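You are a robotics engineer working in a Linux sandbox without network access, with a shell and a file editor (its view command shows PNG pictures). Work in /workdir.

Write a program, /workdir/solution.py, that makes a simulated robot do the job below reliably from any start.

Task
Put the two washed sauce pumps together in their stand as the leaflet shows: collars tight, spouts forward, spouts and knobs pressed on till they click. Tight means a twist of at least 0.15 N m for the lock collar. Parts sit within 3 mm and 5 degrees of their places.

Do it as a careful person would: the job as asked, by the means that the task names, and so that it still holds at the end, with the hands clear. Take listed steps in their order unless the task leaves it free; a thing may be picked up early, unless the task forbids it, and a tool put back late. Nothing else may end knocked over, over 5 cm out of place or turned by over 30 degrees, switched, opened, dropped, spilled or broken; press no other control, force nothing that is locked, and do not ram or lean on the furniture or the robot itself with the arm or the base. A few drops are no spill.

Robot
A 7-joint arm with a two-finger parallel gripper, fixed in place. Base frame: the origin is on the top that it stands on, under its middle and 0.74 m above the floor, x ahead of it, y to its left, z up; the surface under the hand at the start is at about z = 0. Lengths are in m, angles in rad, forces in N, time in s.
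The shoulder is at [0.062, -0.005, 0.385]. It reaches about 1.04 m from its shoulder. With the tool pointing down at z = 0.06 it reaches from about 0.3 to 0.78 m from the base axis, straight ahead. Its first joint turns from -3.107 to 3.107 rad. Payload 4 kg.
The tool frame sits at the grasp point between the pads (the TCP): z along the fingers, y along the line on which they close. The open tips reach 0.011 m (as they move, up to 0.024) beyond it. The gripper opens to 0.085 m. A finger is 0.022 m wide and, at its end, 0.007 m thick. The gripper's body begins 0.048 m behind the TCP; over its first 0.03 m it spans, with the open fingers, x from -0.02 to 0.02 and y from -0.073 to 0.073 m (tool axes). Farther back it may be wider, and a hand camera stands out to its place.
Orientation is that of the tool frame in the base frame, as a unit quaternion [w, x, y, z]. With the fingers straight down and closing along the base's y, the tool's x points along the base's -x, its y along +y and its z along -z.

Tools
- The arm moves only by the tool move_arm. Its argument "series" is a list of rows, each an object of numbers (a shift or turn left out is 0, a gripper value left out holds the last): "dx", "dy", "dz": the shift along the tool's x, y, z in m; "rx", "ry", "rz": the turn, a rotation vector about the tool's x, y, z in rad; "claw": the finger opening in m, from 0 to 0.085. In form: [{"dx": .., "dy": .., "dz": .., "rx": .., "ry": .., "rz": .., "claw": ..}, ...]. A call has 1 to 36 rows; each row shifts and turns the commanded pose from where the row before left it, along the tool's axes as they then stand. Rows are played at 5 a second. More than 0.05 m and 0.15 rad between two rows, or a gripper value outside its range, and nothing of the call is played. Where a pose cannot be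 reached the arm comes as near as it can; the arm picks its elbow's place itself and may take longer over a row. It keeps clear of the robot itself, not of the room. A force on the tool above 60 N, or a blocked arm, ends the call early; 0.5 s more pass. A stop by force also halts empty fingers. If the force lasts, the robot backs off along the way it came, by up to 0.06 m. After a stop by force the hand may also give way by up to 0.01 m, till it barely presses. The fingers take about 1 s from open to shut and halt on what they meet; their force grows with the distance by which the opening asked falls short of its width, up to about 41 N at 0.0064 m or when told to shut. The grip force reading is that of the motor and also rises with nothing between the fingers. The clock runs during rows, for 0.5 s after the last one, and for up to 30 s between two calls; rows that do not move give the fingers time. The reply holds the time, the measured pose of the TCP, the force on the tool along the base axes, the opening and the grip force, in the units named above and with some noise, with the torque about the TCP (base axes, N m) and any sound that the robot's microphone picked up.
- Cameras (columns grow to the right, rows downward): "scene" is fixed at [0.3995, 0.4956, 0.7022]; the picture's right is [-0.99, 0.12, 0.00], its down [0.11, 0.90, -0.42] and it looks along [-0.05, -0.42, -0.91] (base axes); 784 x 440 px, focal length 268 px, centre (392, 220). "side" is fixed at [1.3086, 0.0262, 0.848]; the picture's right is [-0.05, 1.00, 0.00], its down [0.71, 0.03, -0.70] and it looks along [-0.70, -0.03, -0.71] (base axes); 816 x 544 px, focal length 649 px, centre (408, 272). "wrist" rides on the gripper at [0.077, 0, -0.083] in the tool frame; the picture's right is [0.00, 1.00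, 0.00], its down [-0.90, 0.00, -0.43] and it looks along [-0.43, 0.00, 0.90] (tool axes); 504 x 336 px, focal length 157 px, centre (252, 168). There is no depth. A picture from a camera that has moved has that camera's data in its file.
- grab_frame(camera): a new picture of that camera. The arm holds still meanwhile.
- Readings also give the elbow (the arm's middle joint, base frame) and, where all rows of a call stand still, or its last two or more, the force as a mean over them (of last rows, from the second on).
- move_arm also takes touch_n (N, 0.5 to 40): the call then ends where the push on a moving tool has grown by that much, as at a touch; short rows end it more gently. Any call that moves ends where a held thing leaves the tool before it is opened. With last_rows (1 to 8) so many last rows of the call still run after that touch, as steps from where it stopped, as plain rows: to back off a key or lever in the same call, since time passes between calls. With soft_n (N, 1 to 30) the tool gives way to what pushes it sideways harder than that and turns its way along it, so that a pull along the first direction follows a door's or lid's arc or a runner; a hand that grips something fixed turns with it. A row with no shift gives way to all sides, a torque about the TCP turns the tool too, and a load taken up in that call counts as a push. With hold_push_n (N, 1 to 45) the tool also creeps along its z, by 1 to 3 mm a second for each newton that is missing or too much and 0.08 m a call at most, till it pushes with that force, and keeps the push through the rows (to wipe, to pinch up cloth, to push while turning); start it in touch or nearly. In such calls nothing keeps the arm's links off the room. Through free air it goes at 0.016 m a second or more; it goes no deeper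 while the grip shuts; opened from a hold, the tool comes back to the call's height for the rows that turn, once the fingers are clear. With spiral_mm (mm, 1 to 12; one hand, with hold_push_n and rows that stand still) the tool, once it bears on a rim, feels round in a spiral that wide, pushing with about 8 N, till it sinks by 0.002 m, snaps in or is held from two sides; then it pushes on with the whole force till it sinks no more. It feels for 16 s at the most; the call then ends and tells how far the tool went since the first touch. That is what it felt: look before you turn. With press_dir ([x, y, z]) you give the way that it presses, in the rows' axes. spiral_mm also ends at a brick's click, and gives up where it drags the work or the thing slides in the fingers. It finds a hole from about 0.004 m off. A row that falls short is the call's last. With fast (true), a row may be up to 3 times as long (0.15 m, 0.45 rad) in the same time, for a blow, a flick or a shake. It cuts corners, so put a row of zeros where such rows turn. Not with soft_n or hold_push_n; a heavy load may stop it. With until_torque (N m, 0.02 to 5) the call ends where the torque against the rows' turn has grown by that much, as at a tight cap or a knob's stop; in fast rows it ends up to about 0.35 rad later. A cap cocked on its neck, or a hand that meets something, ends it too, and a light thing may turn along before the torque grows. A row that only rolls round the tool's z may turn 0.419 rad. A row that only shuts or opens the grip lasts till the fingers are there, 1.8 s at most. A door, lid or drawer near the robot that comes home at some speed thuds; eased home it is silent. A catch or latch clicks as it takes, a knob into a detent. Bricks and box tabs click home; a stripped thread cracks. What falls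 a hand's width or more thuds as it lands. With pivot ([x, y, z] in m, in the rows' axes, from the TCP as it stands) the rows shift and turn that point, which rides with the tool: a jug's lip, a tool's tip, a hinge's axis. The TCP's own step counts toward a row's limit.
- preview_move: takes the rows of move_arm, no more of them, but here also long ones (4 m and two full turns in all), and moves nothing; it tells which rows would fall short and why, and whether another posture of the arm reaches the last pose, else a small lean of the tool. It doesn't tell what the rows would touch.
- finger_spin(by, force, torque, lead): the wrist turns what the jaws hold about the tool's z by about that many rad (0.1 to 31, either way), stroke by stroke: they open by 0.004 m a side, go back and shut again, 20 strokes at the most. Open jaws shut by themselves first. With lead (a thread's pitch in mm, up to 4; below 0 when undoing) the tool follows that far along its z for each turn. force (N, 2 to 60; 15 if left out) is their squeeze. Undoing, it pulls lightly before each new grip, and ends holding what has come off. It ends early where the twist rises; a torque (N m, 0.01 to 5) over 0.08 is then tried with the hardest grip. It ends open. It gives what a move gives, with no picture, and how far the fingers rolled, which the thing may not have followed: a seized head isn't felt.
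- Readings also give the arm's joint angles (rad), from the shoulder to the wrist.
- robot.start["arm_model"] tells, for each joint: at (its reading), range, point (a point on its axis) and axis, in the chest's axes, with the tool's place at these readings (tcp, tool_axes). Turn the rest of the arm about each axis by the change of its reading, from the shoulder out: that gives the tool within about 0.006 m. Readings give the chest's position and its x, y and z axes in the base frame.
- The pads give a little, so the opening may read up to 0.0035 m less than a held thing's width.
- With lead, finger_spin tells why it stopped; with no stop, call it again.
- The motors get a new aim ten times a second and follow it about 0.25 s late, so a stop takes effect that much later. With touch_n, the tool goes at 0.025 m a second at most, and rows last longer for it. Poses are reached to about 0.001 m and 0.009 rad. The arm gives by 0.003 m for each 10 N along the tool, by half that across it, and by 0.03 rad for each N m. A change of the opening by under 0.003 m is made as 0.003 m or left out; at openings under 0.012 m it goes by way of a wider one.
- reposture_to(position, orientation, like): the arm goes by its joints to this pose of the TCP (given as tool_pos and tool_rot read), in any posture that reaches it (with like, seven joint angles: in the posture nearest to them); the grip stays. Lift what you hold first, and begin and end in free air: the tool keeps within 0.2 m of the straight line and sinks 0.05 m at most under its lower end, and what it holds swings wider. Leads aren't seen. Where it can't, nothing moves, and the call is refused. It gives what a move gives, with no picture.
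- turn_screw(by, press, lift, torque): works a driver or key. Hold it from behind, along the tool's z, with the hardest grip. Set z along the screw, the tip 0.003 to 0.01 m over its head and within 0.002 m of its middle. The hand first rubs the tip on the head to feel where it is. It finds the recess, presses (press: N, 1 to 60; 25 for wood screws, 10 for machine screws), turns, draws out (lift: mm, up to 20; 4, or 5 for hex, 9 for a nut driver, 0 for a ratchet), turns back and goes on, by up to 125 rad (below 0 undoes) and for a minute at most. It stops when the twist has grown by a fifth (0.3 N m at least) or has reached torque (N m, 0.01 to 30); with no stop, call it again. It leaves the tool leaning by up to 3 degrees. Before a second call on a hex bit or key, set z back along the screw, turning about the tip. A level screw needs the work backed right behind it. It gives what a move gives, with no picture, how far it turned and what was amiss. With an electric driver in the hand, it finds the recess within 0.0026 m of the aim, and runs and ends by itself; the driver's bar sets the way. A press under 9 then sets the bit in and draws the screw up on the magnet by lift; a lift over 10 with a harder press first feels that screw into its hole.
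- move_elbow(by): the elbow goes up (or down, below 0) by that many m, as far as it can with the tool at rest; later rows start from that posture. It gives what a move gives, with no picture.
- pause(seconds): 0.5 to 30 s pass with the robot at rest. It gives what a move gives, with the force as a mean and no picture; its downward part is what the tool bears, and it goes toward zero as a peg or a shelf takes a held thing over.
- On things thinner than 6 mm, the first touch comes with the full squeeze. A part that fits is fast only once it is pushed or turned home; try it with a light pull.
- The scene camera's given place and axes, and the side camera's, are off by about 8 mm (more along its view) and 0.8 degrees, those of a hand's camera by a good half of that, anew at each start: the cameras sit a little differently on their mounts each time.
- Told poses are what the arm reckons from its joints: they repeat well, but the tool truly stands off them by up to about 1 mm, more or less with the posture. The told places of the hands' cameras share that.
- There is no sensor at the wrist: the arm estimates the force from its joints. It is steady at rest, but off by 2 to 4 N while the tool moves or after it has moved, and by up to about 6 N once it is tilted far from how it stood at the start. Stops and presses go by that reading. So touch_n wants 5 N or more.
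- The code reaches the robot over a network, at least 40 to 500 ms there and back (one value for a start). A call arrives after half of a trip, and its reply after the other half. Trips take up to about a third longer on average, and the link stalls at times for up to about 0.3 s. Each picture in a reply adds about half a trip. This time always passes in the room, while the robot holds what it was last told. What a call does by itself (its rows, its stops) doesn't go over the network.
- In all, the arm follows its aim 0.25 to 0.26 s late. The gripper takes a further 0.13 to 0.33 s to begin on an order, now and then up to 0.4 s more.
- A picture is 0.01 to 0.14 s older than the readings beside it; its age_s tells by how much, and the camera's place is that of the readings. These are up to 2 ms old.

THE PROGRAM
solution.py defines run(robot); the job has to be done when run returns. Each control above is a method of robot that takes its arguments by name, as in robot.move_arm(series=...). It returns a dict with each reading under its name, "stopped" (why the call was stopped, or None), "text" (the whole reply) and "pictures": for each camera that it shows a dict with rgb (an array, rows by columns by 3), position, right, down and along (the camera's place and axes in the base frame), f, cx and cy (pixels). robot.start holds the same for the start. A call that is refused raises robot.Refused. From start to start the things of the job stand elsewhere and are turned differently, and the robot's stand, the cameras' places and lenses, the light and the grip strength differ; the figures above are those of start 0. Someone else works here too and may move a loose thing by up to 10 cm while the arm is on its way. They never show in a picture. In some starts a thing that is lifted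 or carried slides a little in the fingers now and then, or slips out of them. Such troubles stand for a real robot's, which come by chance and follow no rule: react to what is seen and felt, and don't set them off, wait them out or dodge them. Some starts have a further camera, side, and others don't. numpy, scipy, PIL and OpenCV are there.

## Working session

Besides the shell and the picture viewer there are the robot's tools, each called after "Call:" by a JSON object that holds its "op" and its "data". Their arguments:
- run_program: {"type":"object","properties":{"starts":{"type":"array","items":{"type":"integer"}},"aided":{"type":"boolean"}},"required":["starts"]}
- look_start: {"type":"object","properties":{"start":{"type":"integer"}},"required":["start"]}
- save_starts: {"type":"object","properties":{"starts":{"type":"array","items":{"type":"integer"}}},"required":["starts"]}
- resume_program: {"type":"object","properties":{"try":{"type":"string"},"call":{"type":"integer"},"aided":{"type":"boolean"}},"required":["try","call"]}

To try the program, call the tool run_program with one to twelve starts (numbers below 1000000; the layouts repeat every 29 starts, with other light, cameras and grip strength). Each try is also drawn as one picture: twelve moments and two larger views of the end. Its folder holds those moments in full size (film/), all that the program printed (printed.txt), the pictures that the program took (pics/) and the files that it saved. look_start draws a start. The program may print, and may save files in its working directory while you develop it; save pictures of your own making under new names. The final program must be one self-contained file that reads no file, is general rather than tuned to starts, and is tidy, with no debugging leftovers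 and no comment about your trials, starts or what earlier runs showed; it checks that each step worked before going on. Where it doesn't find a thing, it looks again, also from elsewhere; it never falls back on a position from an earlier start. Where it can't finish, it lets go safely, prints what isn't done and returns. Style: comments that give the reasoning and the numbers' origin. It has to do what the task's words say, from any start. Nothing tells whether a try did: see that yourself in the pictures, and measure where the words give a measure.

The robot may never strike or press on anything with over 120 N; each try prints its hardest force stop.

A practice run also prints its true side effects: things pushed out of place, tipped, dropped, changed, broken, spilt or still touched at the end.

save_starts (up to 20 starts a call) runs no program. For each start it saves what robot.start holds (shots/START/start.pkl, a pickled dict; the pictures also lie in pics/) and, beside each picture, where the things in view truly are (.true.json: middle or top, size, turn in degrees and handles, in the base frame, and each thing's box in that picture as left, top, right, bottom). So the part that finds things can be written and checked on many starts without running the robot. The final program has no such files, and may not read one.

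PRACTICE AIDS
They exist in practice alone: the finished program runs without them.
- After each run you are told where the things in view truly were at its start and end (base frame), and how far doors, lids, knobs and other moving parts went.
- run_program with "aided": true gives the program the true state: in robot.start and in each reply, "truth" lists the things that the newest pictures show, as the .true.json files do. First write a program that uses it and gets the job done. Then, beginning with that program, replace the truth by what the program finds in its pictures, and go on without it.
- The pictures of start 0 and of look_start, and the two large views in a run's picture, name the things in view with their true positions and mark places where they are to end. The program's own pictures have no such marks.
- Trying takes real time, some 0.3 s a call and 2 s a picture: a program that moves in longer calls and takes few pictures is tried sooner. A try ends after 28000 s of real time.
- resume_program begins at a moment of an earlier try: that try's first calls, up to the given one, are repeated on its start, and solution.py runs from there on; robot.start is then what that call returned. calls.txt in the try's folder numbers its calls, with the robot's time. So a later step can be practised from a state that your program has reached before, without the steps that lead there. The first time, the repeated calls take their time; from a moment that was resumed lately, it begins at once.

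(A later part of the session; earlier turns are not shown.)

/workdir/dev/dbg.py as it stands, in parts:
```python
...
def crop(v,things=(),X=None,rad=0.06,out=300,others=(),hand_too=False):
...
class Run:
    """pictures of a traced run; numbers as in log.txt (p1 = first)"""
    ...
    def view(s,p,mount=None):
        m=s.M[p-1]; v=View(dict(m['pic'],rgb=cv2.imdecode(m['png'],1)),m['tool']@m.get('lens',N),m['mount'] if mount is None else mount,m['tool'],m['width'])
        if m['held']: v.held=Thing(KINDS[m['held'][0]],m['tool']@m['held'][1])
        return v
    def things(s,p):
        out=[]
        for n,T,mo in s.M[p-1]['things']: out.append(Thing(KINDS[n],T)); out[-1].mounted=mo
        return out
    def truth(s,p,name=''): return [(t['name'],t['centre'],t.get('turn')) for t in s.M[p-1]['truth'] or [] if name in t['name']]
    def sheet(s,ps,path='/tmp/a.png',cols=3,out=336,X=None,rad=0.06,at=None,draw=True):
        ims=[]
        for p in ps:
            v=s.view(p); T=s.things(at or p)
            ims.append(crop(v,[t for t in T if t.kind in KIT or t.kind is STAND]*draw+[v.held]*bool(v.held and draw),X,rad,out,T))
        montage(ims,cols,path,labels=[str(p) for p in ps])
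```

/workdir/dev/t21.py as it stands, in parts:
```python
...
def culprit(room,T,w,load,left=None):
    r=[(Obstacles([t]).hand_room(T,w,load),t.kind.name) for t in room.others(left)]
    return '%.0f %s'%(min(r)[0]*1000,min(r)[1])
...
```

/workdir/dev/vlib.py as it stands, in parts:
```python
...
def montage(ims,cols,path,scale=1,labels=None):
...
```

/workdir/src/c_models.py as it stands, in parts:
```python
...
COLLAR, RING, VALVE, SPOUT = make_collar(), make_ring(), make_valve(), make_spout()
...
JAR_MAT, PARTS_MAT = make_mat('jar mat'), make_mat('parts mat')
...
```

```bash
cd /workdir; grep -n "mount spout" runs/026_start124/log.txt | head -1; awk '/mount spout/{f=1} f' runs/026_start124/log.txt | cut -c1-170; grep -E "RECOVER|ELBOW|MAKE|no way|!!" runs/026_start124/log.txt | cut -c1-150 | head -20; grep -B3 -A1 "left the tool" runs/026_start124/moves.txt | cut -c1-150
```

```text
199: 927 1236 p145 == mount spout real 1330
 927 1236 p145 == mount spout real 1330
 935 1243 p147  seen spout [722.3 278.4 15.5] y-139 t107.5 err[3.6 8.4 5.8] b0.47
 937 1254 p147  plan 17.4 w30 lean 48/60 open 44/42 -> parts mat rest t0
 945 1264 p148  took spout [722.7 278.5 15.0] y-140 t107.5 err[3.9 8.6 5.5] moved [0.3 0.1 -0.4] w29.7
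 945 1264 p148  way 34 foot [45, 42, 34, 30, 33, 43, 46, 49, 56]
 948 1271 p149  inhand spout [665.6 280.9 88.3] y43 t0.4 err[-2.8 -0.8 1.3] d [0.6 -0.2 -0.1] [-1.9  0.4  1.1] s0.46
 948 1271 p149  aim mouth [1.8 2.4 12.9] seat [1.8 2.4 -0.1]
 951 1274 p150  inhand spout [665.6 282.0 87.4] y42 t0.9 err[-1.7 -0.8 2.4] d [0.6 -0.2 0.2] [-2.3  1.   1.4] s0.45
 951 1274 p150  aim mouth [1.9 2.5 12.9] seat [1.9 2.5 -0.1]
 952 1275 p150 ELBOW [237.2 381.1 356.1] [ 1.2  1.6  1.   0.8 -0.   1.2 -1.9]
 955 1278 p150 ELBOW [235.0 382.0 355.8] [ 1.2  1.6  1.   0.8 -0.   1.2 -1.9]
 956 1280 p150  short 2.3 off [0.0 0.2]
 966 1290 p152  seen spout [667.3 284.8 39.4] y45 t1.6 err[-2.4 -1.7 0.7] b0.55
 968 1294 p152  plan 0.3 w11 lean 2/0 open 33/23 -> cover
 976 1304 p153  took spout [667.5 284.6 39.6] y45 t2.2 err[-2.2 -2.1 1.0] moved [0.3 -0.2 0.2] w10.8
 976 1304 p153  way 37 foot [53, 53, 53, 53, 123, 158, 218, 218, 177]
 979 1309 p154  inhand spout [497.5 -127.3 209.7] y-45 t0.4 err[-2.0 2.2 -0.2] d [-0.1 -0.0 0.0] [ 0.  -0.2 -0.1] s0.40
 979 1309 p154  aim mouth [-0.5 0.6 21.0] seat [-0.5 0.6 0.0]
 984 1315 p154  short 0.0 off [0.7 0.3]
 987 1321 p154 HEARD snap
 998 1334 p156  measured cover [459.6 -88.3 81.7] y-45 t0.2 err[0.7 -0.3 0.8] off[1.8 1.1]
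 998 1334 p156  accept spout [500.8 -130.4 137.6] y-47 t1.4 err[0.2 -1.0 -15.0] rel [3.6 -0.4 -15.9]
 998 1334 p156 == mount spout real 1472
1006 1343 p158 !! inspect the spout is no longer where it was
1006 1343 p158 RECOVER the spout is no longer where it was
1022 1360 p162  hunted ['spout [818.3 227.3 15.6] y91 t106.6']
1030 1369 p164 !! inspect the spout is no longer where it was
1030 1369 p164 RECOVER the spout is no longer where it was
1046 1384 p168  hunted ['spout [818.4 227.1 15.7] y92 t107.5']
1054 1394 p170  seen spout [819.4 226.4 15.6] y89 t104.2 b0.41
1056 1402 p170  plan 21.6 w30 lean 16/14 open 52/42 -> jar mat rest t106
1064 1412 p171  took spout [819.7 226.2 15.5] y89 t104.2 moved [0.3 -0.2 -0.1] w29.9
1064 1412 p171  way 51 foot [44, 44, 44, 43, 42, 42, 42, 42, 43]
1067 1417 p172  inhand spout [391.8 -335.1 48.8] y107 t112.3 d [-3.2 0.0 1.7] [-0.4 -6.2 -0.2] s0.44
1067 1417 p172  aim mouth [0.0 0.0 0.0] seat [0.0 0.0 0.0]
1070 1420 p173  inhand spout [392.8 -334.0 55.6] y109 t110.4 d [-1.4 0.0 0.2] [ 1.9 -4.3  1.5] s0.40
1070 1420 p173  aim mouth [0.0 0.0 0.0] seat [0.0 0.0 0.0]
1075 1424 p173  short -2.7 off [0.7 -0.9]
1085 1433 p175 !! inspect the spout is no longer where it was
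1085 1433 p175 RECOVER the spout is no longer where it was
1101 1449 p179  hunted ['spout [397.7 -334.2 18.7] y107 t108.7']
1109 1458 p181  seen spout [397.0 -335.0 17.9] y103 t109.5 b0.44
1111 1469 p181  plan 14.3 w30 lean 50/60 open 52/42 -> parts mat rest t0
1119 1478 p182  took spout [396.9 -335.1 17.2] y101 t109.3 moved [-0.2 -0.1 -0.7] w29.7
1119 1478 p182  way 53 foot [46, 53, 134, 192, 196, 196, 202, 187, 56]
1120 1480 p182 RECOVER the part slipped out of the fingers
1217 1582 p206 !! hunt no spout was found
1217 1582 p206 RECOVER no spout was found
1219 1590 p206 end real 1722
 252  328 p51 RECOVER the part slipped out of the fingers
 952 1275 p150 ELBOW [237.2 381.1 356.1] [ 1.2  1.6  1.   0.8 -0.   1.2 -1.9]
 955 1278 p150 ELBOW [235.0 382.0 355.8] [ 1.2  1.6  1.   0.8 -0.   1.2 -1.9]
1006 1343 p158 !! inspect the spout is no longer where it was
1006 1343 p158 RECOVER the spout is no longer where it was
1030 1369 p164 !! inspect the spout is no longer where it was
1030 1369 p164 RECOVER the spout is no longer where it was
1085 1433 p175 !! inspect the spout is no longer where it was
1085 1433 p175 RECOVER the spout is no longer where it was
1120 1480 p182 RECOVER the part slipped out of the fingers
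1217 1582 p206 !! hunt no spout was found
1217 1582 p206 RECOVER no spout was found
249 323.2 move_arm 1  [388.7 -332.6 111.3] F [0.1, 1.6, 0.1] w84.4 e0.68   
250 325.1 move_arm 1  [388.8 -332.5 111.4] F [-0.7, 1.6, 0.3] w62.1 e0.68   
251 326.6 move_arm 5  [388.2 -332.1 157.0] F [-1.1, 0.9, -3.6] w62.1 e0.70   
252 328.5 move_arm 11  [478.9 -202.1 224.1] F [-0.8, 0.8, 1.6] w6.0 e0.74  stopped in row 5: the held thing left the tool; the commanded pose is  
253 329.7 move_arm 1  [478.7 -202.1 224.3] F [-0.6, 0.9, 0.6] w20.0 e0.74   
--
1117 1475.4 move_arm 1  [402.1 -355.5 35.8] F [-0.2, 0.6, 0.3] w51.5 e0.45   
1118 1477.0 move_arm 1  [401.9 -356.4 36.5] F [0.0, 1.0, -0.5] w29.7 e0.46   
1119 1478.5 move_arm 5  [402.1 -355.9 82.3] F [0.4, 1.5, -3.9] w29.7 e0.49   
1120 1480.3 move_arm 24  [478.6 -239.4 162.8] F [1.0, 0.1, 0.3] w0.0 e0.61  stopped in row 6: the held thing left the tool; the commanded pose is  
1121 1481.7 move_arm 1  [478.8 -239.5 162.8] F [1.0, 0.1, 0.4] w20.0 e0.61   
```

```bash
cd /workdir && awk '/mount spout/{f=1} f' runs/026_start121/log.txt | cut -c1-170; grep -E "RECOVER|ELBOW|MAKE|no way|!!" runs/026_start121/log.txt | cut -c1-150 | head -8;
```

```text
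 858 1522 p143 == mount spout real 1523
 866 1532 p145  seen spout [648.5 112.0 16.6] y-52 t104.7 err[-8.6 4.4 7.9] b0.43
 868 1545 p145  plan 21.7 w30 lean 1/1 open 52/42 -> parts mat rest t106
 875 1556 p146  took spout [648.5 111.9 17.1] y-50 t105.2 err[-8.6 4.3 8.1] moved [-0.0 -0.1 0.5] w29.9
 875 1556 p146  way 16 foot [48, 48, 47, 46, 45, 45, 44, 43, 43]
 878 1561 p147  inhand spout [385.0 200.2 54.6] y-13 t105.5 err[-1.9 2.0 8.5] d [-0.5 -0.0 0.1] [-2.3 -0.4  0.6] s0.55
 878 1561 p147  aim mouth [0.0 0.0 0.0] seat [0.0 0.0 0.0]
 881 1564 p148  inhand spout [386.0 201.1 55.8] y-11 t107.9 err[-1.9 2.0 7.8] d [-0.8 -0.1 0.3] [-3.9  1.7  1.1] s0.57
 881 1564 p148  aim mouth [0.0 0.0 0.0] seat [0.0 0.0 0.0]
 886 1572 p148  short 0.1 off [1.2 0.5]
 896 1583 p150  seen spout [383.2 201.2 19.7] y-18 t106.7 err[-1.5 3.8 4.3] b0.47
 898 1593 p150  plan 18.3 w30 lean 47/60 open 52/42 -> cover rest t0
 906 1606 p151  took spout [382.7 200.4 19.8] y-19 t106.2 err[-2.1 3.1 4.4] moved [-0.5 -0.8 0.1] w29.7
 906 1606 p151  way 58 foot [51, 54, 49, 90, 183, 219, 230, 235, 177]
 909 1613 p152  inhand spout [666.0 -48.2 205.3] y-4 t1.0 err[-0.1 1.3 -0.8] d [1.7 -0.1 -0.1] [ 3.6 -1.   2.1] s0.62
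 909 1613 p152  aim mouth [0.4 0.5 21.0] seat [0.4 0.5 -0.0]
 912 1616 p153  inhand spout [665.8 -48.1 208.7] y-2 t1.0 err[-0.3 0.5 -1.3] d [0.3 -0.1 -0.2] [ 2.  -0.2  1.2] s0.60
 912 1616 p153  aim mouth [0.3 0.7 21.0] seat [0.3 0.7 -0.0]
 967 1685 p153  short 0.0 off [-0.1 2.1]
 977 1698 p155 !! inspect the spout is no longer where it was
 977 1698 p155 RECOVER the spout is no longer where it was
 993 1723 p159  hunted ['spout [342.4 396.5 14.8] y106 t106.8', 'spout [638.9 -70.7 156.6] y-105 t6.3']
1001 1735 p161 !! inspect the spout is no longer where it was
1001 1735 p161 RECOVER the spout is no longer where it was
1081 1843 p181 !! hunt no spout was found
1089 1858 p183  seen spout [341.9 397.3 13.3] y105 t108.2 b0.45
1091 1869 p183  plan 19.2 w30 lean 50/60 open 52/42 -> cover rest t0
1094 1875 p184 ELBOW [466.1 103.9 348.9] [ 0.3  1.7 -1.1  0.9  0.6  1.6 -0.7]
1099 1882 p184  took spout [342.0 397.5 12.4] y104 t107.9 moved [0.1 0.2 -0.9] w29.7
1099 1882 p184  way 41 foot [43, 29, 34, 37, 80, 145, 164, 200, 177]
1102 1889 p185  inhand spout [668.4 -54.0 213.5] y-14 t2.6 d [-0.6 -0.1 -0.0] [ 0.6  1.8 -0.4] s0.46
1102 1889 p185  aim mouth [0.6 -0.1 21.1] seat [0.6 -0.1 0.1]
1105 1892 p186  inhand spout [666.5 -55.1 213.0] y-15 t0.9 d [-0.0 -0.0 0.1] [ 0.1  0.5 -0. ] s0.47
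1105 1892 p186  aim mouth [0.2 -0.1 21.1] seat [0.2 -0.1 0.1]
1107 1897 p186 !! work_in the arm was stopped (stopped in row 3: the arm was blocked (hand on something outside); the commanded pose is now the measured one)
1107 1897 p186 RECOVER the arm was stopped (stopped in row 3: the arm was blocked (hand on something outside); the commanded pose is now the measured one)
1107 1897 p186  way 35 foot [160, 155, 150, 142, 131, 133, 144, 132, 44]
1191 2017 p206  hunted ['spout [342.2 396.8 22.3] y104 t105.5', 'spout [493.7 194.8 19.1] y-91 t109.2 err[1.7 -0.1 3.7]']
1199 2032 p208  seen spout [494.1 195.1 18.5] y-95 t106.1 err[0.8 0.5 3.1] b0.43
1201 2042 p208  plan 13.5 w30 lean 61/45 open 52/42 -> parts mat rest t0
1209 2055 p209  took spout [494.0 195.5 18.6] y-96 t106.6 err[0.9 0.8 3.2] moved [-0.1 0.4 0.1] w29.7
1209 2055 p209  way 29 foot [48, 53, 51, 48, 45, 45, 47, 51, 56]
1212 2061 p210  inhand spout [322.7 70.2 86.9] y-30 t0.9 err[-2.0 0.7 -0.2] d [0.5 0.0 -0.0] [-0.1  1.  -0.1] s0.59
1212 2061 p210  aim mouth [-0.7 -2.0 13.5] seat [-0.7 -2.0 0.5]
1264 2125 p210  short 16.6 off [1.5 2.3]
1268 2129 p211  inhand spout [322.6 71.2 85.8] y-32 t1.2 err[-0.1 3.4 -14.6] d [2.2 -0.2 0.9] [ 1.2 -1.3  1.2] s0.14
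1268 2129 p211  aim mouth [0.0 0.2 13.0] seat [0.0 0.2 -0.0]
1271 2133 p212  inhand spout [322.7 70.7 76.4] y-30 t5.7 err[-1.2 3.2 -25.9] d [7.1 -0.0 7.5] [ 0.1 -5.8  0.1] s0.25
1271 2133 p212  aim mouth [-0.2 0.6 12.9] seat [-0.2 0.6 -0.1]
1324 2197 p212  short 4.7 off [0.2 1.6]
1328 2202 p213  inhand spout [322.2 71.0 86.5] y-34 t1.6 err[-0.7 5.4 -24.5] d [0.2 -0.5 0.4] [2.4 1.6 2.9] s0.26
1328 2202 p213  aim mouth [-0.9 -1.6 13.5] seat [-0.9 -1.6 0.5]
1331 2206 p214  inhand spout [322.2 71.4 86.8] y-32 t4.2 err[-1.5 6.4 -25.2] d [1.2 -0.3 0.4] [1.3 4.2 1.4] s0.24
1331 2206 p214  aim mouth [-2.0 -1.1 13.4] seat [-2.0 -1.1 0.4]
1336 2213 p214  short 2.0 off [0.4 -0.1]
1346 2227 p216 !! inspect the spout is no longer where it was
1346 2227 p216 RECOVER the spout is no longer where it was
1442 2362 p240 !! hunt no spout was found
1450 2376 p242 !! inspect the spout is no longer where it was
1450 2376 p242 RECOVER the spout is no longer where it was
1466 2399 p246  hunted ['spout [345.7 399.4 14.0] y109 t108.0']
1474 2411 p248  seen spout [344.6 399.2 13.0] y110 t109.6 b0.42
1476 2422 p248  plan 22.1 w30 lean 52/60 open 52/42 -> cover rest t0
1484 2434 p249  took spout [344.5 399.6 12.6] y107 t108.6 moved [-0.1 0.5 -0.4] w29.7
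1484 2434 p249  way 41 foot [44, 29, 34, 35, 79, 144, 163, 200, 177]
1487 2441 p250  inhand spout [663.7 -55.0 204.9] y-17 t3.5 d [-2.4 0.2 -1.1] [-1.7  3.   1. ] s0.36
1487 2441 p250  aim mouth [0.2 -0.3 21.0] seat [0.2 -0.3 0.0]
1490 2445 p251  inhand spout [665.2 -54.3 209.2] y-15 t1.1 d [0.3 0.0 -0.6] [-0.1  0.6  0.1] s0.32
1490 2445 p251  aim mouth [0.6 0.4 21.0] seat [0.6 0.4 -0.0]
1545 2514 p251  short 4.1 off [0.4 1.6]
1555 2526 p253 !! inspect the spout is no longer where it was
1555 2526 p253 RECOVER the spout is no longer where it was
1571 2548 p257  hunted ['spout [748.3 157.2 18.0] y-43 t100.6']
1579 2560 p259 !! inspect the spout is no longer where it was
1579 2560 p259 RECOVER the spout is no longer where it was
1581 2566 p259 end real 2621
 264  460 p51 !! inspect the ball is no longer where it was
 264  460 p51 RECOVER the ball is no longer where it was
 288  495 p57 !! inspect the ball is no longer where it was
 288  495 p57 RECOVER the ball is no longer where it was
 312  529 p63 MAKE ROOM
 977 1698 p155 !! inspect the spout is no longer where it was
 977 1698 p155 RECOVER the spout is no longer where it was
1001 1735 p161 !! inspect the spout is no longer where it was
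```

```bash
cd /workdir
awk '$1>=906 && $1<=972' runs/026_start121/moves.txt | cut -c1-150; cd dev; python3 - <<'EOF'
from dbg import *
R=Run('026_start121')
R.sheet([152,153,154,155,156,157],X=np.array([0.64,-0.05,0.14]),rad=0.13,cols=3,out=420)
print(R.truth(153),R.truth(154))
EOF
```

```text
906 1606.3 move_arm 5  [362.8 211.7 81.5] F [0.4, -1.7, 0.9] w29.7 e0.54   
907 1611.5 move_arm 20  [642.1 -36.8 196.9] F [2.0, -1.6, -0.2] w29.7 e0.54   
908 1612.9 pause 0 {'seconds': 0.5} [642.1 -36.9 196.8] F [2.0, -1.5, -0.2] w29.7 e0.54   
910 1615.0 move_arm 3  [640.9 -39.3 200.1] F [2.9, -1.6, -1.3] w29.7 e0.56   
911 1616.4 pause 0 {'seconds': 0.5} [641.1 -39.1 200.5] F [2.6, -1.7, -1.5] w29.7 e0.56   
913 1618.8 move_arm 4  [641.2 -40.8 168.1] F [2.6, -1.0, -0.7] w29.7 e0.55   
914 1619.9 move_arm 1  [640.6 -39.7 169.2] F [2.3, -1.1, -0.9] w29.7 e0.55   
915 1621.0 move_arm 1  [642.1 -40.4 169.1] F [1.9, -1.3, -1.5] w29.7 e0.55   
916 1622.1 move_arm 1  [640.6 -39.9 167.7] F [1.7, -0.9, -1.2] w29.7 e0.55   
917 1624.3 move_arm 6 {'touch_n': 7} [641.2 -39.9 152.3] F [2.6, -0.4, 1.3] w29.7 e0.54  stopped in row 6: the force on the tool changed by as much as
918 1625.5 move_arm 1  [641.4 -39.7 154.1] F [3.0, -0.6, 0.6] w29.7 e0.54   
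919 1626.6 move_arm 1  [640.8 -41.5 154.9] F [3.0, -0.5, 0.5] w29.7 e0.54   
920 1627.7 move_arm 1  [640.8 -41.5 154.9] F [3.0, -0.3, 0.6] w29.7 e0.54   
921 1628.8 move_arm 1  [642.1 -40.7 154.9] F [2.9, -0.3, 0.4] w29.7 e0.54   
922 1630.5 move_arm 3 {'touch_n': 7} [641.7 -40.8 152.2] F [1.8, -0.6, 2.4] w29.7 e0.54  stopped in row 3: the force on the tool changed by as much as
923 1631.6 move_arm 1  [641.7 -40.9 154.1] F [2.0, -0.9, 0.9] w29.7 e0.54   
924 1632.7 move_arm 1  [640.9 -39.0 155.4] F [1.8, -1.6, 0.4] w29.7 e0.54   
925 1633.7 move_arm 1  [640.6 -39.2 155.0] F [1.4, -1.4, 0.5] w29.7 e0.54   
926 1634.8 move_arm 1  [641.3 -40.1 154.7] F [0.3, -1.2, -0.3] w29.7 e0.54   
927 1636.5 move_arm 3 {'touch_n': 7} [641.6 -38.8 151.9] F [0.8, -1.2, -0.1] w29.7 e0.54  stopped in row 3: the force on the tool changed by as much a
928 1637.6 move_arm 1  [640.9 -39.2 154.2] F [1.4, -1.6, -0.5] w29.7 e0.54   
929 1638.7 move_arm 1  [642.8 -40.2 155.2] F [1.3, -1.6, -0.9] w29.7 e0.54   
930 1639.8 move_arm 1  [642.1 -40.2 154.9] F [2.2, -2.2, -1.1] w29.7 e0.54   
931 1640.9 move_arm 1  [641.9 -40.2 154.4] F [2.7, -2.1, -1.0] w29.7 e0.54   
932 1642.6 move_arm 3 {'touch_n': 7} [642.3 -40.3 152.1] F [2.3, -2.5, -0.6] w29.7 e0.54  stopped in row 3: the force on the tool changed by as much a
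933 1643.6 move_arm 1  [641.9 -39.5 154.2] F [3.0, -2.5, -1.6] w29.7 e0.54   
934 1644.7 move_arm 1  [640.0 -40.7 155.2] F [2.8, -1.5, -1.2] w29.7 e0.54   
935 1646.0 move_arm 1  [640.5 -40.6 155.3] F [2.9, -1.7, -1.0] w29.7 e0.54   
936 1647.1 move_arm 1  [640.7 -40.1 154.5] F [2.6, -0.9, -0.9] w29.7 e0.54   
937 1648.7 move_arm 3 {'touch_n': 7} [640.2 -39.9 152.4] F [2.6, -1.1, 0.5] w29.7 e0.54  stopped in row 3: the force on the tool changed by as much as
938 1649.8 move_arm 1  [639.7 -39.9 154.1] F [2.6, -0.7, -0.7] w29.7 e0.54   
939 1651.0 move_arm 1  [642.3 -41.4 155.8] F [2.7, -0.8, -0.7] w29.7 e0.54   
940 1652.1 move_arm 1  [642.1 -41.5 154.1] F [2.8, -0.7, -1.1] w29.7 e0.54   
941 1653.1 move_arm 1  [643.3 -40.7 155.2] F [2.4, -0.8, -0.5] w29.7 e0.54   
942 1654.8 move_arm 3 {'touch_n': 7} [642.7 -40.6 152.1] F [1.9, 0.2, 0.3] w29.7 e0.54  stopped in row 3: the force on the tool changed by as much as 
943 1656.0 move_arm 1  [642.6 -40.9 154.4] F [2.0, -0.2, -1.1] w29.7 e0.54   
944 1657.1 move_arm 1  [639.6 -38.5 154.5] F [1.7, -0.9, -0.3] w29.7 e0.54   
945 1658.2 move_arm 1  [640.1 -39.6 155.6] F [0.8, -0.6, -0.6] w29.7 e0.54   
946 1659.5 move_arm 1  [639.9 -39.9 154.5] F [1.0, -0.9, -1.1] w29.7 e0.54   
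947 1661.1 move_arm 3 {'touch_n': 7} [640.3 -39.6 151.9] F [1.6, -0.9, -0.5] w29.7 e0.54  stopped in row 3: the force on the tool changed by as much a
948 1662.2 move_arm 1  [640.4 -39.3 154.1] F [2.0, -0.9, -1.3] w29.7 e0.54   
949 1663.2 move_arm 1  [641.2 -38.9 155.3] F [0.9, -0.6, -1.5] w29.7 e0.54   
950 1664.3 move_arm 1  [642.9 -39.6 155.1] F [1.2, -1.5, -1.8] w29.7 e0.54   
951 1665.4 move_arm 1  [642.2 -38.9 154.5] F [1.0, -1.1, -1.8] w29.7 e0.54   
952 1667.1 move_arm 3 {'touch_n': 7} [641.8 -38.8 151.1] F [1.8, -1.5, -1.6] w29.7 e0.54  stopped in row 3: the force on the tool changed by as much a
953 1668.1 move_arm 1  [640.8 -38.9 153.7] F [2.1, -1.3, -2.4] w29.7 e0.54   
954 1669.2 move_arm 1  [640.8 -41.5 154.8] F [1.6, -1.1, -1.6] w29.7 e0.54   
955 1670.3 move_arm 1  [640.9 -41.2 154.7] F [1.5, -1.4, -1.5] w29.7 e0.54   
956 1671.5 move_arm 1  [639.4 -41.2 154.3] F [1.5, -1.1, -1.4] w29.7 e0.54   
957 1673.2 move_arm 3 {'touch_n': 7} [640.2 -41.1 152.2] F [1.3, -1.6, 0.8] w29.7 e0.54  stopped in row 3: the force on the tool changed by as much as
958 1674.3 move_arm 1  [640.2 -41.1 154.3] F [2.1, -1.9, -1.0] w29.7 e0.54   
959 1675.3 move_arm 1  [641.2 -42.6 155.3] F [2.0, -1.8, -1.1] w29.7 e0.54   
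960 1676.5 move_arm 1  [641.1 -42.6 155.0] F [1.4, -1.9, -1.3] w29.7 e0.54   
961 1677.6 move_arm 1  [641.3 -41.1 155.0] F [1.9, -1.2, -1.3] w29.7 e0.54   
962 1679.2 move_arm 3 {'touch_n': 7} [642.0 -41.7 152.2] F [1.4, 0.2, 0.0] w29.7 e0.54  stopped in row 3: the force on the tool changed by as much as 
963 1680.4 move_arm 1  [641.5 -41.2 154.0] F [1.5, -0.5, -1.1] w29.7 e0.54   
964 1681.4 move_arm 1  [640.9 -38.1 155.7] F [1.9, -0.5, -0.8] w29.7 e0.54   
965 1682.5 move_arm 1  [640.7 -38.5 153.9] F [2.0, -0.6, -0.5] w29.7 e0.54   
966 1683.6 move_arm 1  [641.2 -38.6 155.1] F [1.7, -0.8, -0.8] w29.7 e0.54   
967 1685.1 move_arm 3 {'touch_n': 7} [641.0 -38.1 144.6] F [2.1, -1.2, -0.2] w29.7 e0.54   
968 1686.5 move_arm 1  [640.9 -38.1 144.4] F [2.0, -1.4, 0.0] w42.3 e0.54   
969 1688.4 move_arm 5  [635.2 9.1 173.1] F [2.0, -1.2, -0.4] w42.3 e0.55   
971 1692.3 move_arm 12  [656.0 -63.8 256.6] F [0.0, -0.2, -0.1] w42.3 e0.65   
972 1693.7 pause 0 {'seconds': 0.5} [655.9 -63.9 256.3] F [0.1, -0.4, 0.3] w42.3 e0.65   
[('sauce jar', [0.55, -0.005, 0.062], None), ('pump cover', [0.619, -0.072, 0.081], None), ('pump plunger', [0.606, -0.085, 0.123], None), ('portion ring', [0.606, -0.085, 0.149], None), ('outlet valve', [0.574, 0.019, 0.132], None), ('sauce jar', [0.619, -0.073, 0.062], None), ('pump cover', [0.55, -0.004, 0.081], None), ('valve ball', [0.606, -0.085, 0.041], None), ('pump plunger', [0.538, -0.017, 0.123], None), ('portion ring', [0.537, -0.017, 0.149], None), ('outlet valve', [0.643, -0.049, 0.131], None), ('lock collar', [0.606, -0.085, 0.132], None), ('ketchup knob', [0.606, -0.085, 0.195], None), ('sauce spout', [0.666, -0.048, 0.21], None), ('lock collar', [0.537, -0.017, 0.132], None), ('mustard knob', [0.538, -0.017, 0.195], None)] [('sauce jar', [0.55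, -0.005, 0.062], None), ('pump cover', [0.619, -0.073, 0.081], None), ('pump plunger', [0.606, -0.085, 0.123], None), ('portion ring', [0.606, -0.085, 0.149], None), ('outlet valve', [0.574, 0.019, 0.132], None), ('sauce jar', [0.619, -0.073, 0.062], None), ('pump cover', [0.55, -0.004, 0.081], None), ('valve ball', [0.606, -0.085, 0.041], None), ('pump plunger', [0.538, -0.017, 0.123], None), ('portion ring', [0.537, -0.017, 0.149], None), ('outlet valve', [0.643, -0.05, 0.131], None), ('lock collar', [0.606, -0.085, 0.132], None), ('ketchup knob', [0.606, -0.085, 0.195], None), ('sauce spout', [0.668, -0.043, 0.152], None), ('lock collar', [0.537, -0.017, 0.132], None), ('mustard knob', [0.538, -0.017, 0.195], None)]
```

View /tmp/a.png

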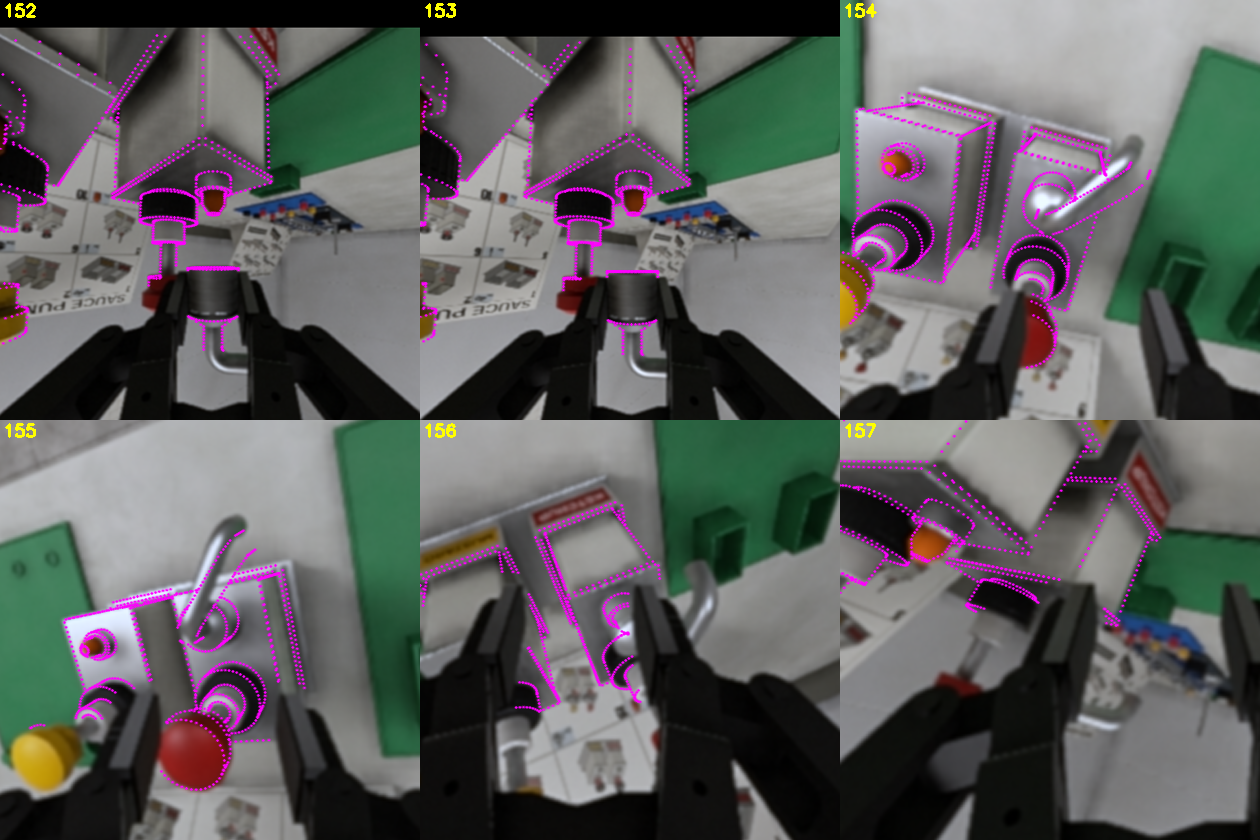

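```bash
cd /workdir && awk '$1>=978 && $1<=993' runs/026_start121/moves.txt | cut -c1-110; awk '$1>=1209 && $1<=1268' runs/026_start121/moves.txt | grep -E "touch|move_arm [2-9]" | cut -c1-120; cd dev; python3 - <<'EOF'
from dbg import *
R=Run('026_start121')
ims=[]
for p in (207,208,209,210,211,215):
    v=R.view(p); T=R.things(max(p,209) if p<210 else p); sp=[t for t in T if t.kind is SPOUT]+[v.held]*bool(v.held)
    X=np.array([0.494,0.195,0.02]) if p<210 else np.array([0.315,0.07,0.05])
    ims.append(crop(v,sp+[t for t in T if t.kind is PARTS_MAT],X,0.07,420,T)); print(p,R.truth(p,'spout'))
montage(ims,3,'/tmp/a.png',labels=list('abcdef'))
EOF
```

```text
979 1704.4 move_arm 8  [675.4 28.8 189.9] F [0.0, -1.1, -0.3] w42.3 e0.61   
980 1705.7 pause 0 {'seconds': 0.5} [675.4 28.4 190.0] F [-0.2, -1.2, -0.1] w42.3 e0.61   
983 1710.5 move_arm 14  [660.7 90.9 150.3] F [2.0, -0.2, 0.1] w42.3 e0.53   
984 1711.9 pause 0 {'seconds': 0.5} [660.8 90.6 150.7] F [1.8, 0.1, 0.2] w42.3 e0.53   
987 1716.8 move_arm 14  [674.6 28.4 190.0] F [1.5, -0.4, -0.3] w42.3 e0.61   
988 1718.2 pause 0 {'seconds': 0.5} [674.4 28.7 189.7] F [1.7, -0.2, -0.1] w42.3 e0.61   
991 1721.5 move_arm 7  [671.0 91.1 150.3] F [2.6, -1.6, -0.2] w42.3 e0.53   
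992 1722.9 pause 0 {'seconds': 0.5} [671.1 91.5 150.7] F [2.8, -1.5, -0.5] w42.3 e0.53   
1209 2055.0 move_arm 5  [493.7 220.7 79.4] F [0.8, -2.4, -1.2] w29.7 e0.47   
1213 2063.5 move_arm 4  [304.8 93.1 60.9] F [-1.7, 2.2, 28.9] w29.7 e0.49   
1214 2065.0 move_arm 3  [305.4 92.8 51.5] F [0.3, 5.3, 29.9] w29.2 e0.48   
1217 2068.5 move_arm 6 {'touch_n': 7} [305.2 91.6 51.2] F [2.8, -1.2, 2.3] w28.8 e0.48  stopped in row 3: the force on t
1222 2074.3 move_arm 6 {'touch_n': 7} [304.5 91.0 51.4] F [3.4, 0.1, 1.0] w28.8 e0.49  stopped in row 3: the force on th
1227 2080.2 move_arm 6 {'touch_n': 7} [304.3 92.6 51.3] F [2.7, -0.6, -0.2] w28.8 e0.48  stopped in row 3: the force on 
1232 2086.2 move_arm 6 {'touch_n': 7} [305.5 91.5 51.3] F [2.3, -0.5, 1.0] w28.8 e0.49  stopped in row 3: the force on t
1236 2091.1 move_arm 6 {'touch_n': 7} [303.7 91.8 51.3] F [1.7, 0.0, 0.8] w28.8 e0.49  stopped in row 3: the force on th
1241 2097.0 move_arm 6 {'touch_n': 7} [305.4 90.2 51.2] F [3.1, -0.6, 2.1] w28.8 e0.49  stopped in row 3: the force on t
1246 2102.9 move_arm 6 {'touch_n': 7} [303.7 93.1 51.2] F [3.1, -1.0, 0.8] w28.8 e0.49  stopped in row 3: the force on t
1251 2108.9 move_arm 6 {'touch_n': 7} [306.4 92.3 51.2] F [3.2, -1.7, 1.3] w28.8 e0.49  stopped in row 3: the force on t
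1256 2114.8 move_arm 6 {'touch_n': 7} [303.9 91.4 51.2] F [2.7, -0.7, 1.1] w28.8 e0.49  stopped in row 3: the force on t
1261 2120.8 move_arm 6 {'touch_n': 7} [304.5 89.7 51.4] F [3.3, 1.1, 1.4] w28.8 e0.49  stopped in row 3: the force on th
1264 2124.6 move_arm 6 {'touch_n': 7} [305.8 93.9 51.3] F [3.2, -1.2, 2.1] w28.8 e0.49  stopped in row 3: the force on t
1265 2126.3 move_arm 4  [305.0 93.5 82.9] F [2.1, -0.2, -0.7] w28.8 e0.52   
1266 2127.8 move_arm 3  [305.2 93.7 82.8] F [1.3, -0.7, -0.8] w28.8 e0.52   
207 [('sauce spout', [0.494, 0.195, 0.021], None)]
208 [('sauce spout', [0.494, 0.195, 0.021], None)]
209 [('sauce spout', [0.494, 0.195, 0.021], None)]
210 [('sauce spout', [0.324, 0.072, 0.087], None)]
211 [('sauce spout', [0.322, 0.07, 0.1], None)]
215 [('sauce spout', [0.324, 0.062, 0.021], None)]
```

View /tmp/a.png

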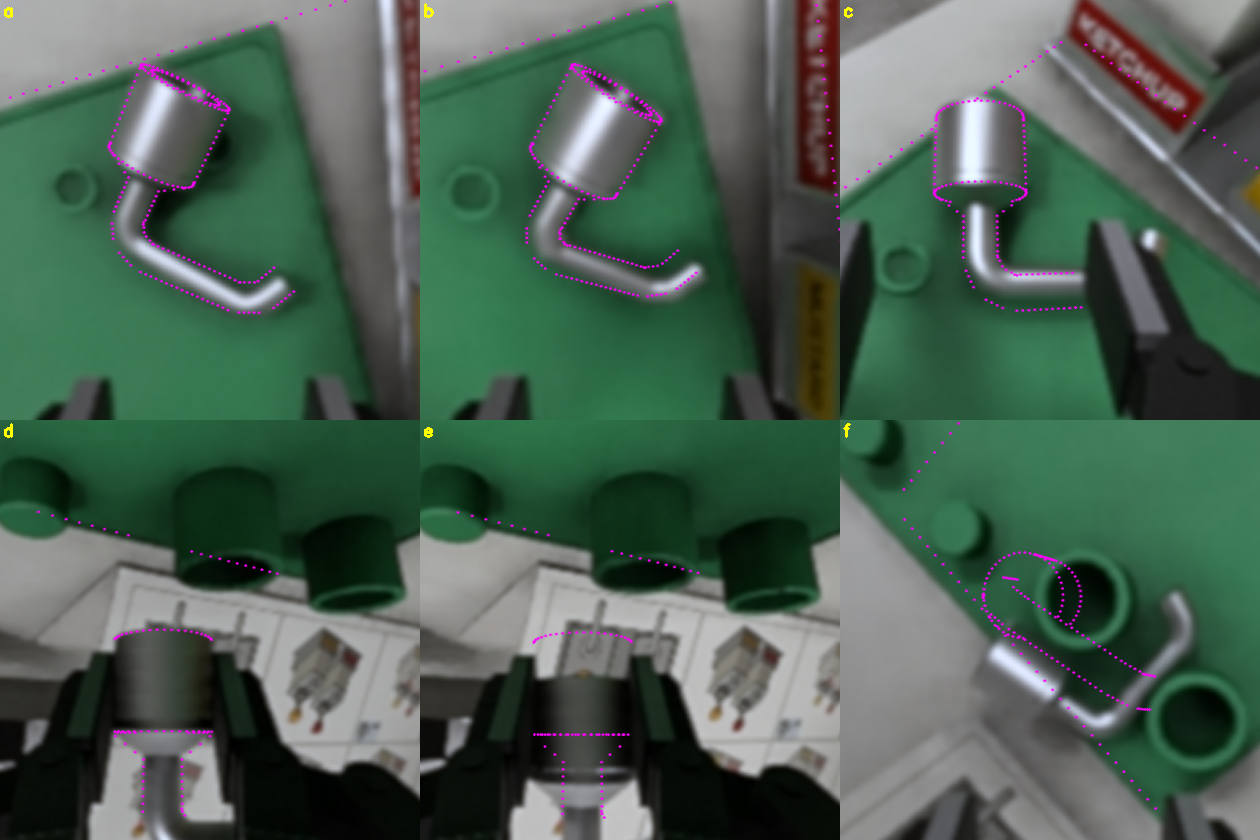

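```bash
cd /workdir/dev; python3 - <<'EOF'
from dbg import *
R=Run('026_start121')
for p in list(range(155,166))+[181,183,186,187]:
    m=R.M[p-1]; print(p,m['n'],np.round(m['tool'][:3,3]*1000),np.round(m['tool'][:3,2],2),[t[1] for t in R.truth(p,'cover')],[t[1] for t in R.truth(p,'spout')])
from t21 import culprit
import types
for p in (156,157,158,159):
    m=R.M[p-1]; T=R.things(p); room=types.SimpleNamespace(others=lambda l:T)
    print(p,culprit(room,m['tool'],m['width'],None))
R.sheet([156,157,158,159,160,161],cols=3,out=290)
EOF
sed -n '/^ *97[7-9]\|^ *9[89][0-9]\|^ *100[0-2]/p' ../runs/026_start121/calls.txt | cut -c1-200 | head -5
```

```text
155 977 [648. -92. 247.] [ 0.    0.35 -0.94] [[0.619, -0.073, 0.081], [0.55, -0.004, 0.081]] [[0.668, -0.043, 0.152]]
156 981 [675.  28. 190.] [-0.   -0.34 -0.94] [[0.619, -0.073, 0.081], [0.55, -0.004, 0.081]] [[0.668, -0.043, 0.152]]
157 985 [661.  91. 151.] [-0.   -0.64 -0.76] [[0.619, -0.073, 0.081], [0.55, -0.004, 0.081]] [[0.668, -0.043, 0.152]]
158 989 [674.  29. 190.] [-0.   -0.34 -0.94] [[0.619, -0.073, 0.081], [0.55, -0.004, 0.081]] [[0.668, -0.043, 0.152]]
159 993 [671.  92. 151.] [ 0.   -0.64 -0.77] [[0.619, -0.073, 0.081], [0.55, -0.004, 0.081]] [[0.668, -0.043, 0.152]]
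160 997 [ 597. -105.  248.] [ 0.24  0.25 -0.94] [[0.619, -0.073, 0.081], [0.55, -0.004, 0.081]] [[0.668, -0.043, 0.152]]
161 1001 [596. -57. 252.] [ 0.24 -0.25 -0.94] [[0.619, -0.073, 0.081], [0.55, -0.004, 0.081]] [[0.668, -0.043, 0.152]]
162 1005 [ 854. -185.  161.] [ 0.46 -0.45 -0.76] [[0.619, -0.073, 0.081], [0.55, -0.004, 0.081]] [[0.668, -0.043, 0.152]]
163 1009 [749. -80. 194.] [ 0.24 -0.24 -0.94] [[0.619, -0.073, 0.081], [0.55, -0.004, 0.081]] [[0.668, -0.043, 0.152]]
164 1013 [649.  23. 204.] [-0.    0.01 -1.  ] [[0.619, -0.073, 0.081], [0.55, -0.004, 0.081]] [[0.668, -0.043, 0.152]]
165 1017 [500. 172. 204.] [ 0. -0. -1.] [[0.619, -0.073, 0.081], [0.55, -0.004, 0.081]] [[0.668, -0.043, 0.152]]
181 1081 [ 735. -387.  286.] [ 0.25 -0.24 -0.94] [[0.619, -0.073, 0.081], [0.55, -0.004, 0.081]] [[0.668, -0.043, 0.152]]
183 1089 [306. 376. 112.] [ 0.35  0.   -0.94] [[0.619, -0.073, 0.081], [0.55, -0.004, 0.081]] [[0.668, -0.043, 0.152]]
186 1105 [644. -32. 206.] [-0.01 -0.86 -0.52] [[0.619, -0.073, 0.081], [0.55, -0.004, 0.081]] [[0.668, -0.044, 0.151]]
187 1115 [352. 321. 204.] [-0.01 -0.   -1.  ] [[0.593, 0.114, 0.081], [0.514, 0.054, 0.081]] [[0.494, 0.195, 0.021]]
156 18 ball
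157 18 ball
158 18 ball
159 18 ball
977 1698.6 s grab_frame
978 1701.9 s preview_move
979 1704.4 s move_arm
980 1705.7 s pause
981 1706.2 s grab_frame
```

View /tmp/a.png

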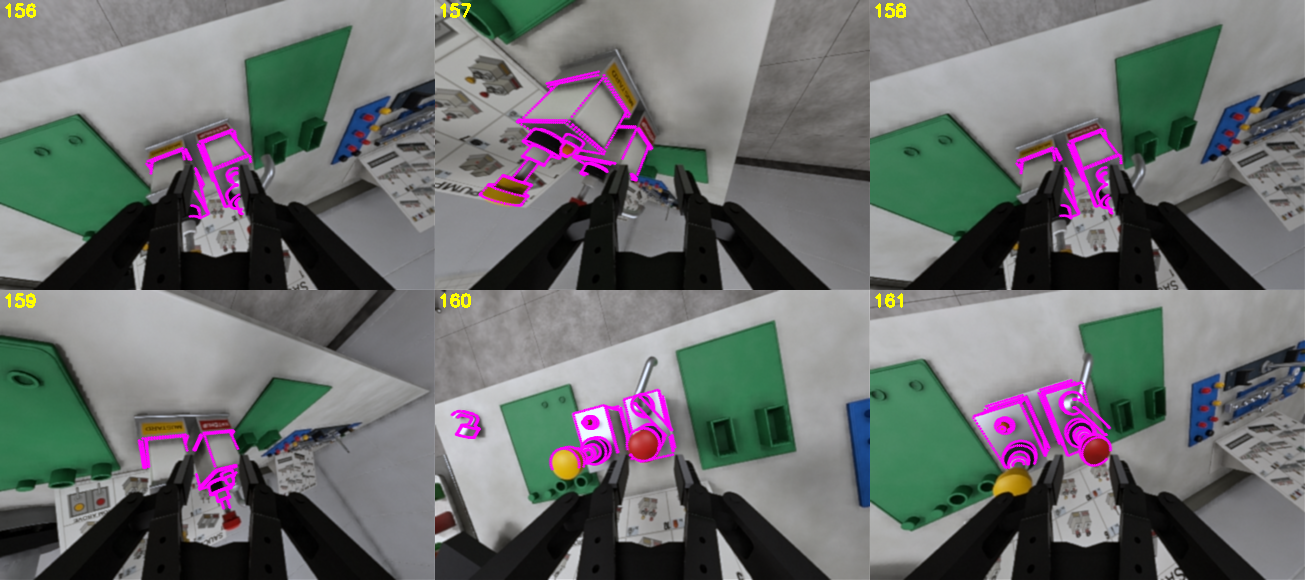

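```bash
cd /workdir; cat src/b_shape.py; sed -n 240,262p src/d_vision.py
```

```text
# ---------------------------------------------------------------------------
# Shapes: the edges that a camera sees, and the solids that hide or block.
# ---------------------------------------------------------------------------

class Shape:
    """A rigid thing made of boxes and rods. It is described in mm and kept in m.

    An edge sample has a point, a tangent, and a shade: a direction in which the
    picture gets brighter across the edge, or zero where that can't be told.
    """

    def __init__(self, step=3.0):
        self.step = step
        self.fixed = np.zeros((0, 9))
        self.rounds = np.zeros((0, 9))
        self.boxes = np.zeros((0, 6))
        self.rods = np.zeros((0, 7))

    def _spread(self, length):
        n = max(2, round(length / self.step))
        return ((np.arange(n) + 0.5) / n)[:, None]

    def _add(self, P, T, shade):
        rows = np.hstack(np.broadcast_arrays(P * MM, T, np.asarray(shade, float)))
        self.fixed = np.vstack([self.fixed, rows])

    def line(self, a, b, shade=(0, 0, 0)):
        a, b = np.array(a, float), np.array(b, float)
        self._add(a + self._spread(norm(b - a)) * (b - a), unit(b - a), shade)

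    def frame(self, x0, x1, y0, y1, z, shade=0, corner=0):
        """A level rectangle; shade 1 is brighter outside, -1 brighter inside."""
        for x, side in ((x0, -1), (x1, 1)):
            self.line((x, y0 + corner, z), (x, y1 - corner, z), shade * side * EX)
        for y, side in ((y0, -1), (y1, 1)):
            self.line((x0 + corner, y, z), (x1 - corner, y, z), shade * side * EY)

    def circle(self, centre, r, shade=0):
        """A level circle; shade as for a frame."""
        a = 2 * np.pi * self._spread(max(2 * np.pi * r, 16 * self.step))
        out = np.cos(a) * EX + np.sin(a) * EY
        self._add(np.array(centre) + r * out, np.cross(EZ, out), shade * out)

    def outline(self, a, b, r, r2=None):
        """The two flanks of a rod or cone, which depend on the point of view."""
        a, b = np.array(a, float), np.array(b, float)
        s = self._spread(norm(b - a))
        r2 = r if r2 is None else r2
        rows = np.broadcast_arrays((a + s * (b - a)) * MM, unit(b - a))
        rest = np.broadcast_arrays((r + s * (r2 - r)) * MM, (r2 - r) / norm(b - a), 0.0)
        self.rounds = np.vstack([self.rounds, np.hstack([*rows, *rest])])

    def sphere(self, centre, r):
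        a = np.pi * (np.arange(12) + 0.5) / 12
        rows = [[*np.array(centre) * MM, 0, 0, 0, r * MM, t, 1] for t in a]
        self.rounds = np.vstack([self.rounds, rows])

    def box(self, x0, x1, y0, y1, z0, z1):
        self.boxes = np.vstack([self.boxes, np.array([x0, y0, z0, x1, y1, z1]) * MM])

    def rod(self, a, b, r):
        self.rods = np.vstack([self.rods, np.array([*a, *b, r]) * MM])

    def drum(self, x, r, z0, z1, ends=(True, True)):
        """An upright cylinder with its edges."""
        self.rod((x, 0, z0), (x, 0, z1), r)
        self.outline((x, 0, z0), (x, 0, z1), r)
        for z, seen in zip((z0, z1), ends):
            if seen:
                self.circle((x, 0, z), r)

    def edges(self, eye):
        """Points, tangents and shades of all edges for an eye in the shape's frame."""
        if not len(self.rounds):
            return self.fixed[:, :3], self.fixed[:, 3:6], self.fixed[:, 6:]
        C, A = self.rounds[:, :3], self.rounds[:, 3:6]
        r, slope, ball = self.rounds[:, 6], self.rounds[:, 7], self.rounds[:, 8] > 0
        sight = eye - C
        high = np.sum(sight * A, 1)
        toward = sight - high[:, None] * A
        far = np.maximum(norm(toward), 1e-6)
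        toward = toward / far[:, None]
        side = np.cross(A, toward)
        lean = np.where(ball, r / far, (r + slope * high) / far)
        if ball.any():
            u, v = across(toward[ball][0])
            side[ball] = np.outer(np.cos(slope[ball]), u) + np.outer(np.sin(slope[ball]), v)
        # An eye within the cone sees no flank; the samples then sink into the solid.
        r = np.where(np.abs(lean) < 1, r, 0)[:, None]
        lean = np.clip(lean, -1, 1)[:, None]
        P, T = [self.fixed[:, :3]], [self.fixed[:, 3:6]]
        for sign in (1, -1):
            out = lean * toward + sign * np.sqrt(1 - lean ** 2) * side
            P.append(C + r * out)
            T.append(np.where(ball[:, None], np.cross(toward, side), A + slope[:, None] * out))
        return np.vstack(P), np.vstack(T), np.vstack([self.fixed[:, 6:], np.zeros((2 * len(C), 3))])

    def hides(self, P, eye, grow=-0.3 * MM):
        """Whether a solid lies between each point and the eye (all in the shape's frame)."""
        D = eye - P
        hidden = np.zeros(len(P), bool)
        if len(self.boxes):
            rate = 1 / np.where(np.abs(D) < 1e-9, 1e-9, D)[:, None]
            t0 = (self.boxes[:, :3] - grow - P[:, None]) * rate
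            t1 = (self.boxes[:, 3:] + grow - P[:, None]) * rate
            enter = np.maximum(np.minimum(t0, t1).max(2), 0)
            hidden |= (enter < np.minimum(np.maximum(t0, t1).min(2), 1)).any(1)
        if len(self.rods):
            start, span = self.rods[:, :3], self.rods[:, 3:6] - self.rods[:, :3]
            axis, offset = unit(span), P[:, None] - start
            h, dh = np.sum(offset * axis, 2), D @ axis.T
            dh = np.where(np.abs(dh) < 1e-9, 1e-9, dh)
            a = np.maximum(np.sum(D * D, 1)[:, None] - dh * dh, 1e-12)
            b = np.sum(offset * D[:, None], 2) - h * dh
            c = np.sum(offset * offset, 2) - h * h - (self.rods[:, 6] + grow) ** 2
            root = np.sqrt(np.maximum(b * b - a * c, 0))
            t0, t1 = (-grow - h) / dh, (norm(span) + grow - h) / dh
            enter = np.maximum(np.maximum((-b - root) / a, np.minimum(t0, t1)), 0)
            hidden |= (enter < np.minimum(np.minimum((root - b) / a, np.maximum(t0, t1)), 1)).any(1)
        return hidden

    def distance(self, P):
        """Signed distance of points (in the shape's frame) from the solids."""
        d = np.full(len(P), np.inf)
        for box in self.boxes:
            q = np.maximum(box[:3] - P, P - box[3:])
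            d = np.minimum(d, norm(np.maximum(q, 0)) + np.minimum(q.max(1), 0))
        for rod in self.rods:
            span, offset = rod[3:6] - rod[:3], P - rod[:3]
            h = offset @ unit(span)
            wide = np.sqrt(np.maximum(np.sum(offset * offset, 1) - h * h, 0)) - rod[6]
            long = np.maximum(-h, h - norm(span))
            outside = np.hypot(np.maximum(wide, 0), np.maximum(long, 0))
            d = np.minimum(d, outside + np.minimum(np.maximum(wide, long), 0))
        return d

    def cloud(self, step):
        """Points on the faces of the solids, about step mm apart."""
        def ticks(a, b):
            return np.linspace(a, b, max(2, round((b - a) / (step * MM)) + 1))

        points = []
        for box in self.boxes:
            grid = np.stack(np.meshgrid(*map(ticks, box[:3], box[3:])), -1).reshape(-1, 3)
            points.append(grid[((grid == box[:3]) | (grid == box[3:])).any(1)])
        for rod in self.rods:
            start, span, r = rod[:3], rod[3:6] - rod[:3], rod[6]
            u, v = across(unit(span))
            hoops = [(h, r) for h in ticks(0, norm(span))]
            hoops += [(h, q) for h in (0, norm(span)) for q in ticks(0, r)[:-1]]
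            for h, q in hoops:
                a = np.linspace(0, 2 * np.pi, max(12, round(2 * np.pi * q / (step * MM))), False)
                points.append(start + h * unit(span) + q * (np.outer(np.cos(a), u)
                                                            + np.outer(np.sin(a), v)))
        return np.vstack(points)
    weight, good = np.hstack([trace.support() for trace in seen])
    # A few samples prove little, so three blank ones are counted in.
    return weight @ good / (weight.sum() + 3), max(len(t.index) / t.whole for t in seen)


def paint(thing, views, others, colour):
    """The share of a thing's face that has a colour."""
    found = []
    for view in views:
        P = thing.kind.points
        P = P[~thing.kind.hides(P, apply(inv(thing.T), view.T[:3, 3]))]
        # Drawn in a little, as the colours blend at the outline.
        P = apply(thing.T, thing.kind.middle + 0.75 * (P - thing.kind.middle))
        P = P[view.shows(P, [t for t in others if t is not thing])]
        if len(P):
            found.append(view.at(view.mask(colour), view.project(P)[None])[0])
    return float(np.hstack(found).mean()) if found else 0.0


def pads_in(views):
    """The pads in the median of these pictures, in which the room behind them evens out."""
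    view = copy.copy(views[0])
    view.image = np.median([view.image for view in views], 0)
```

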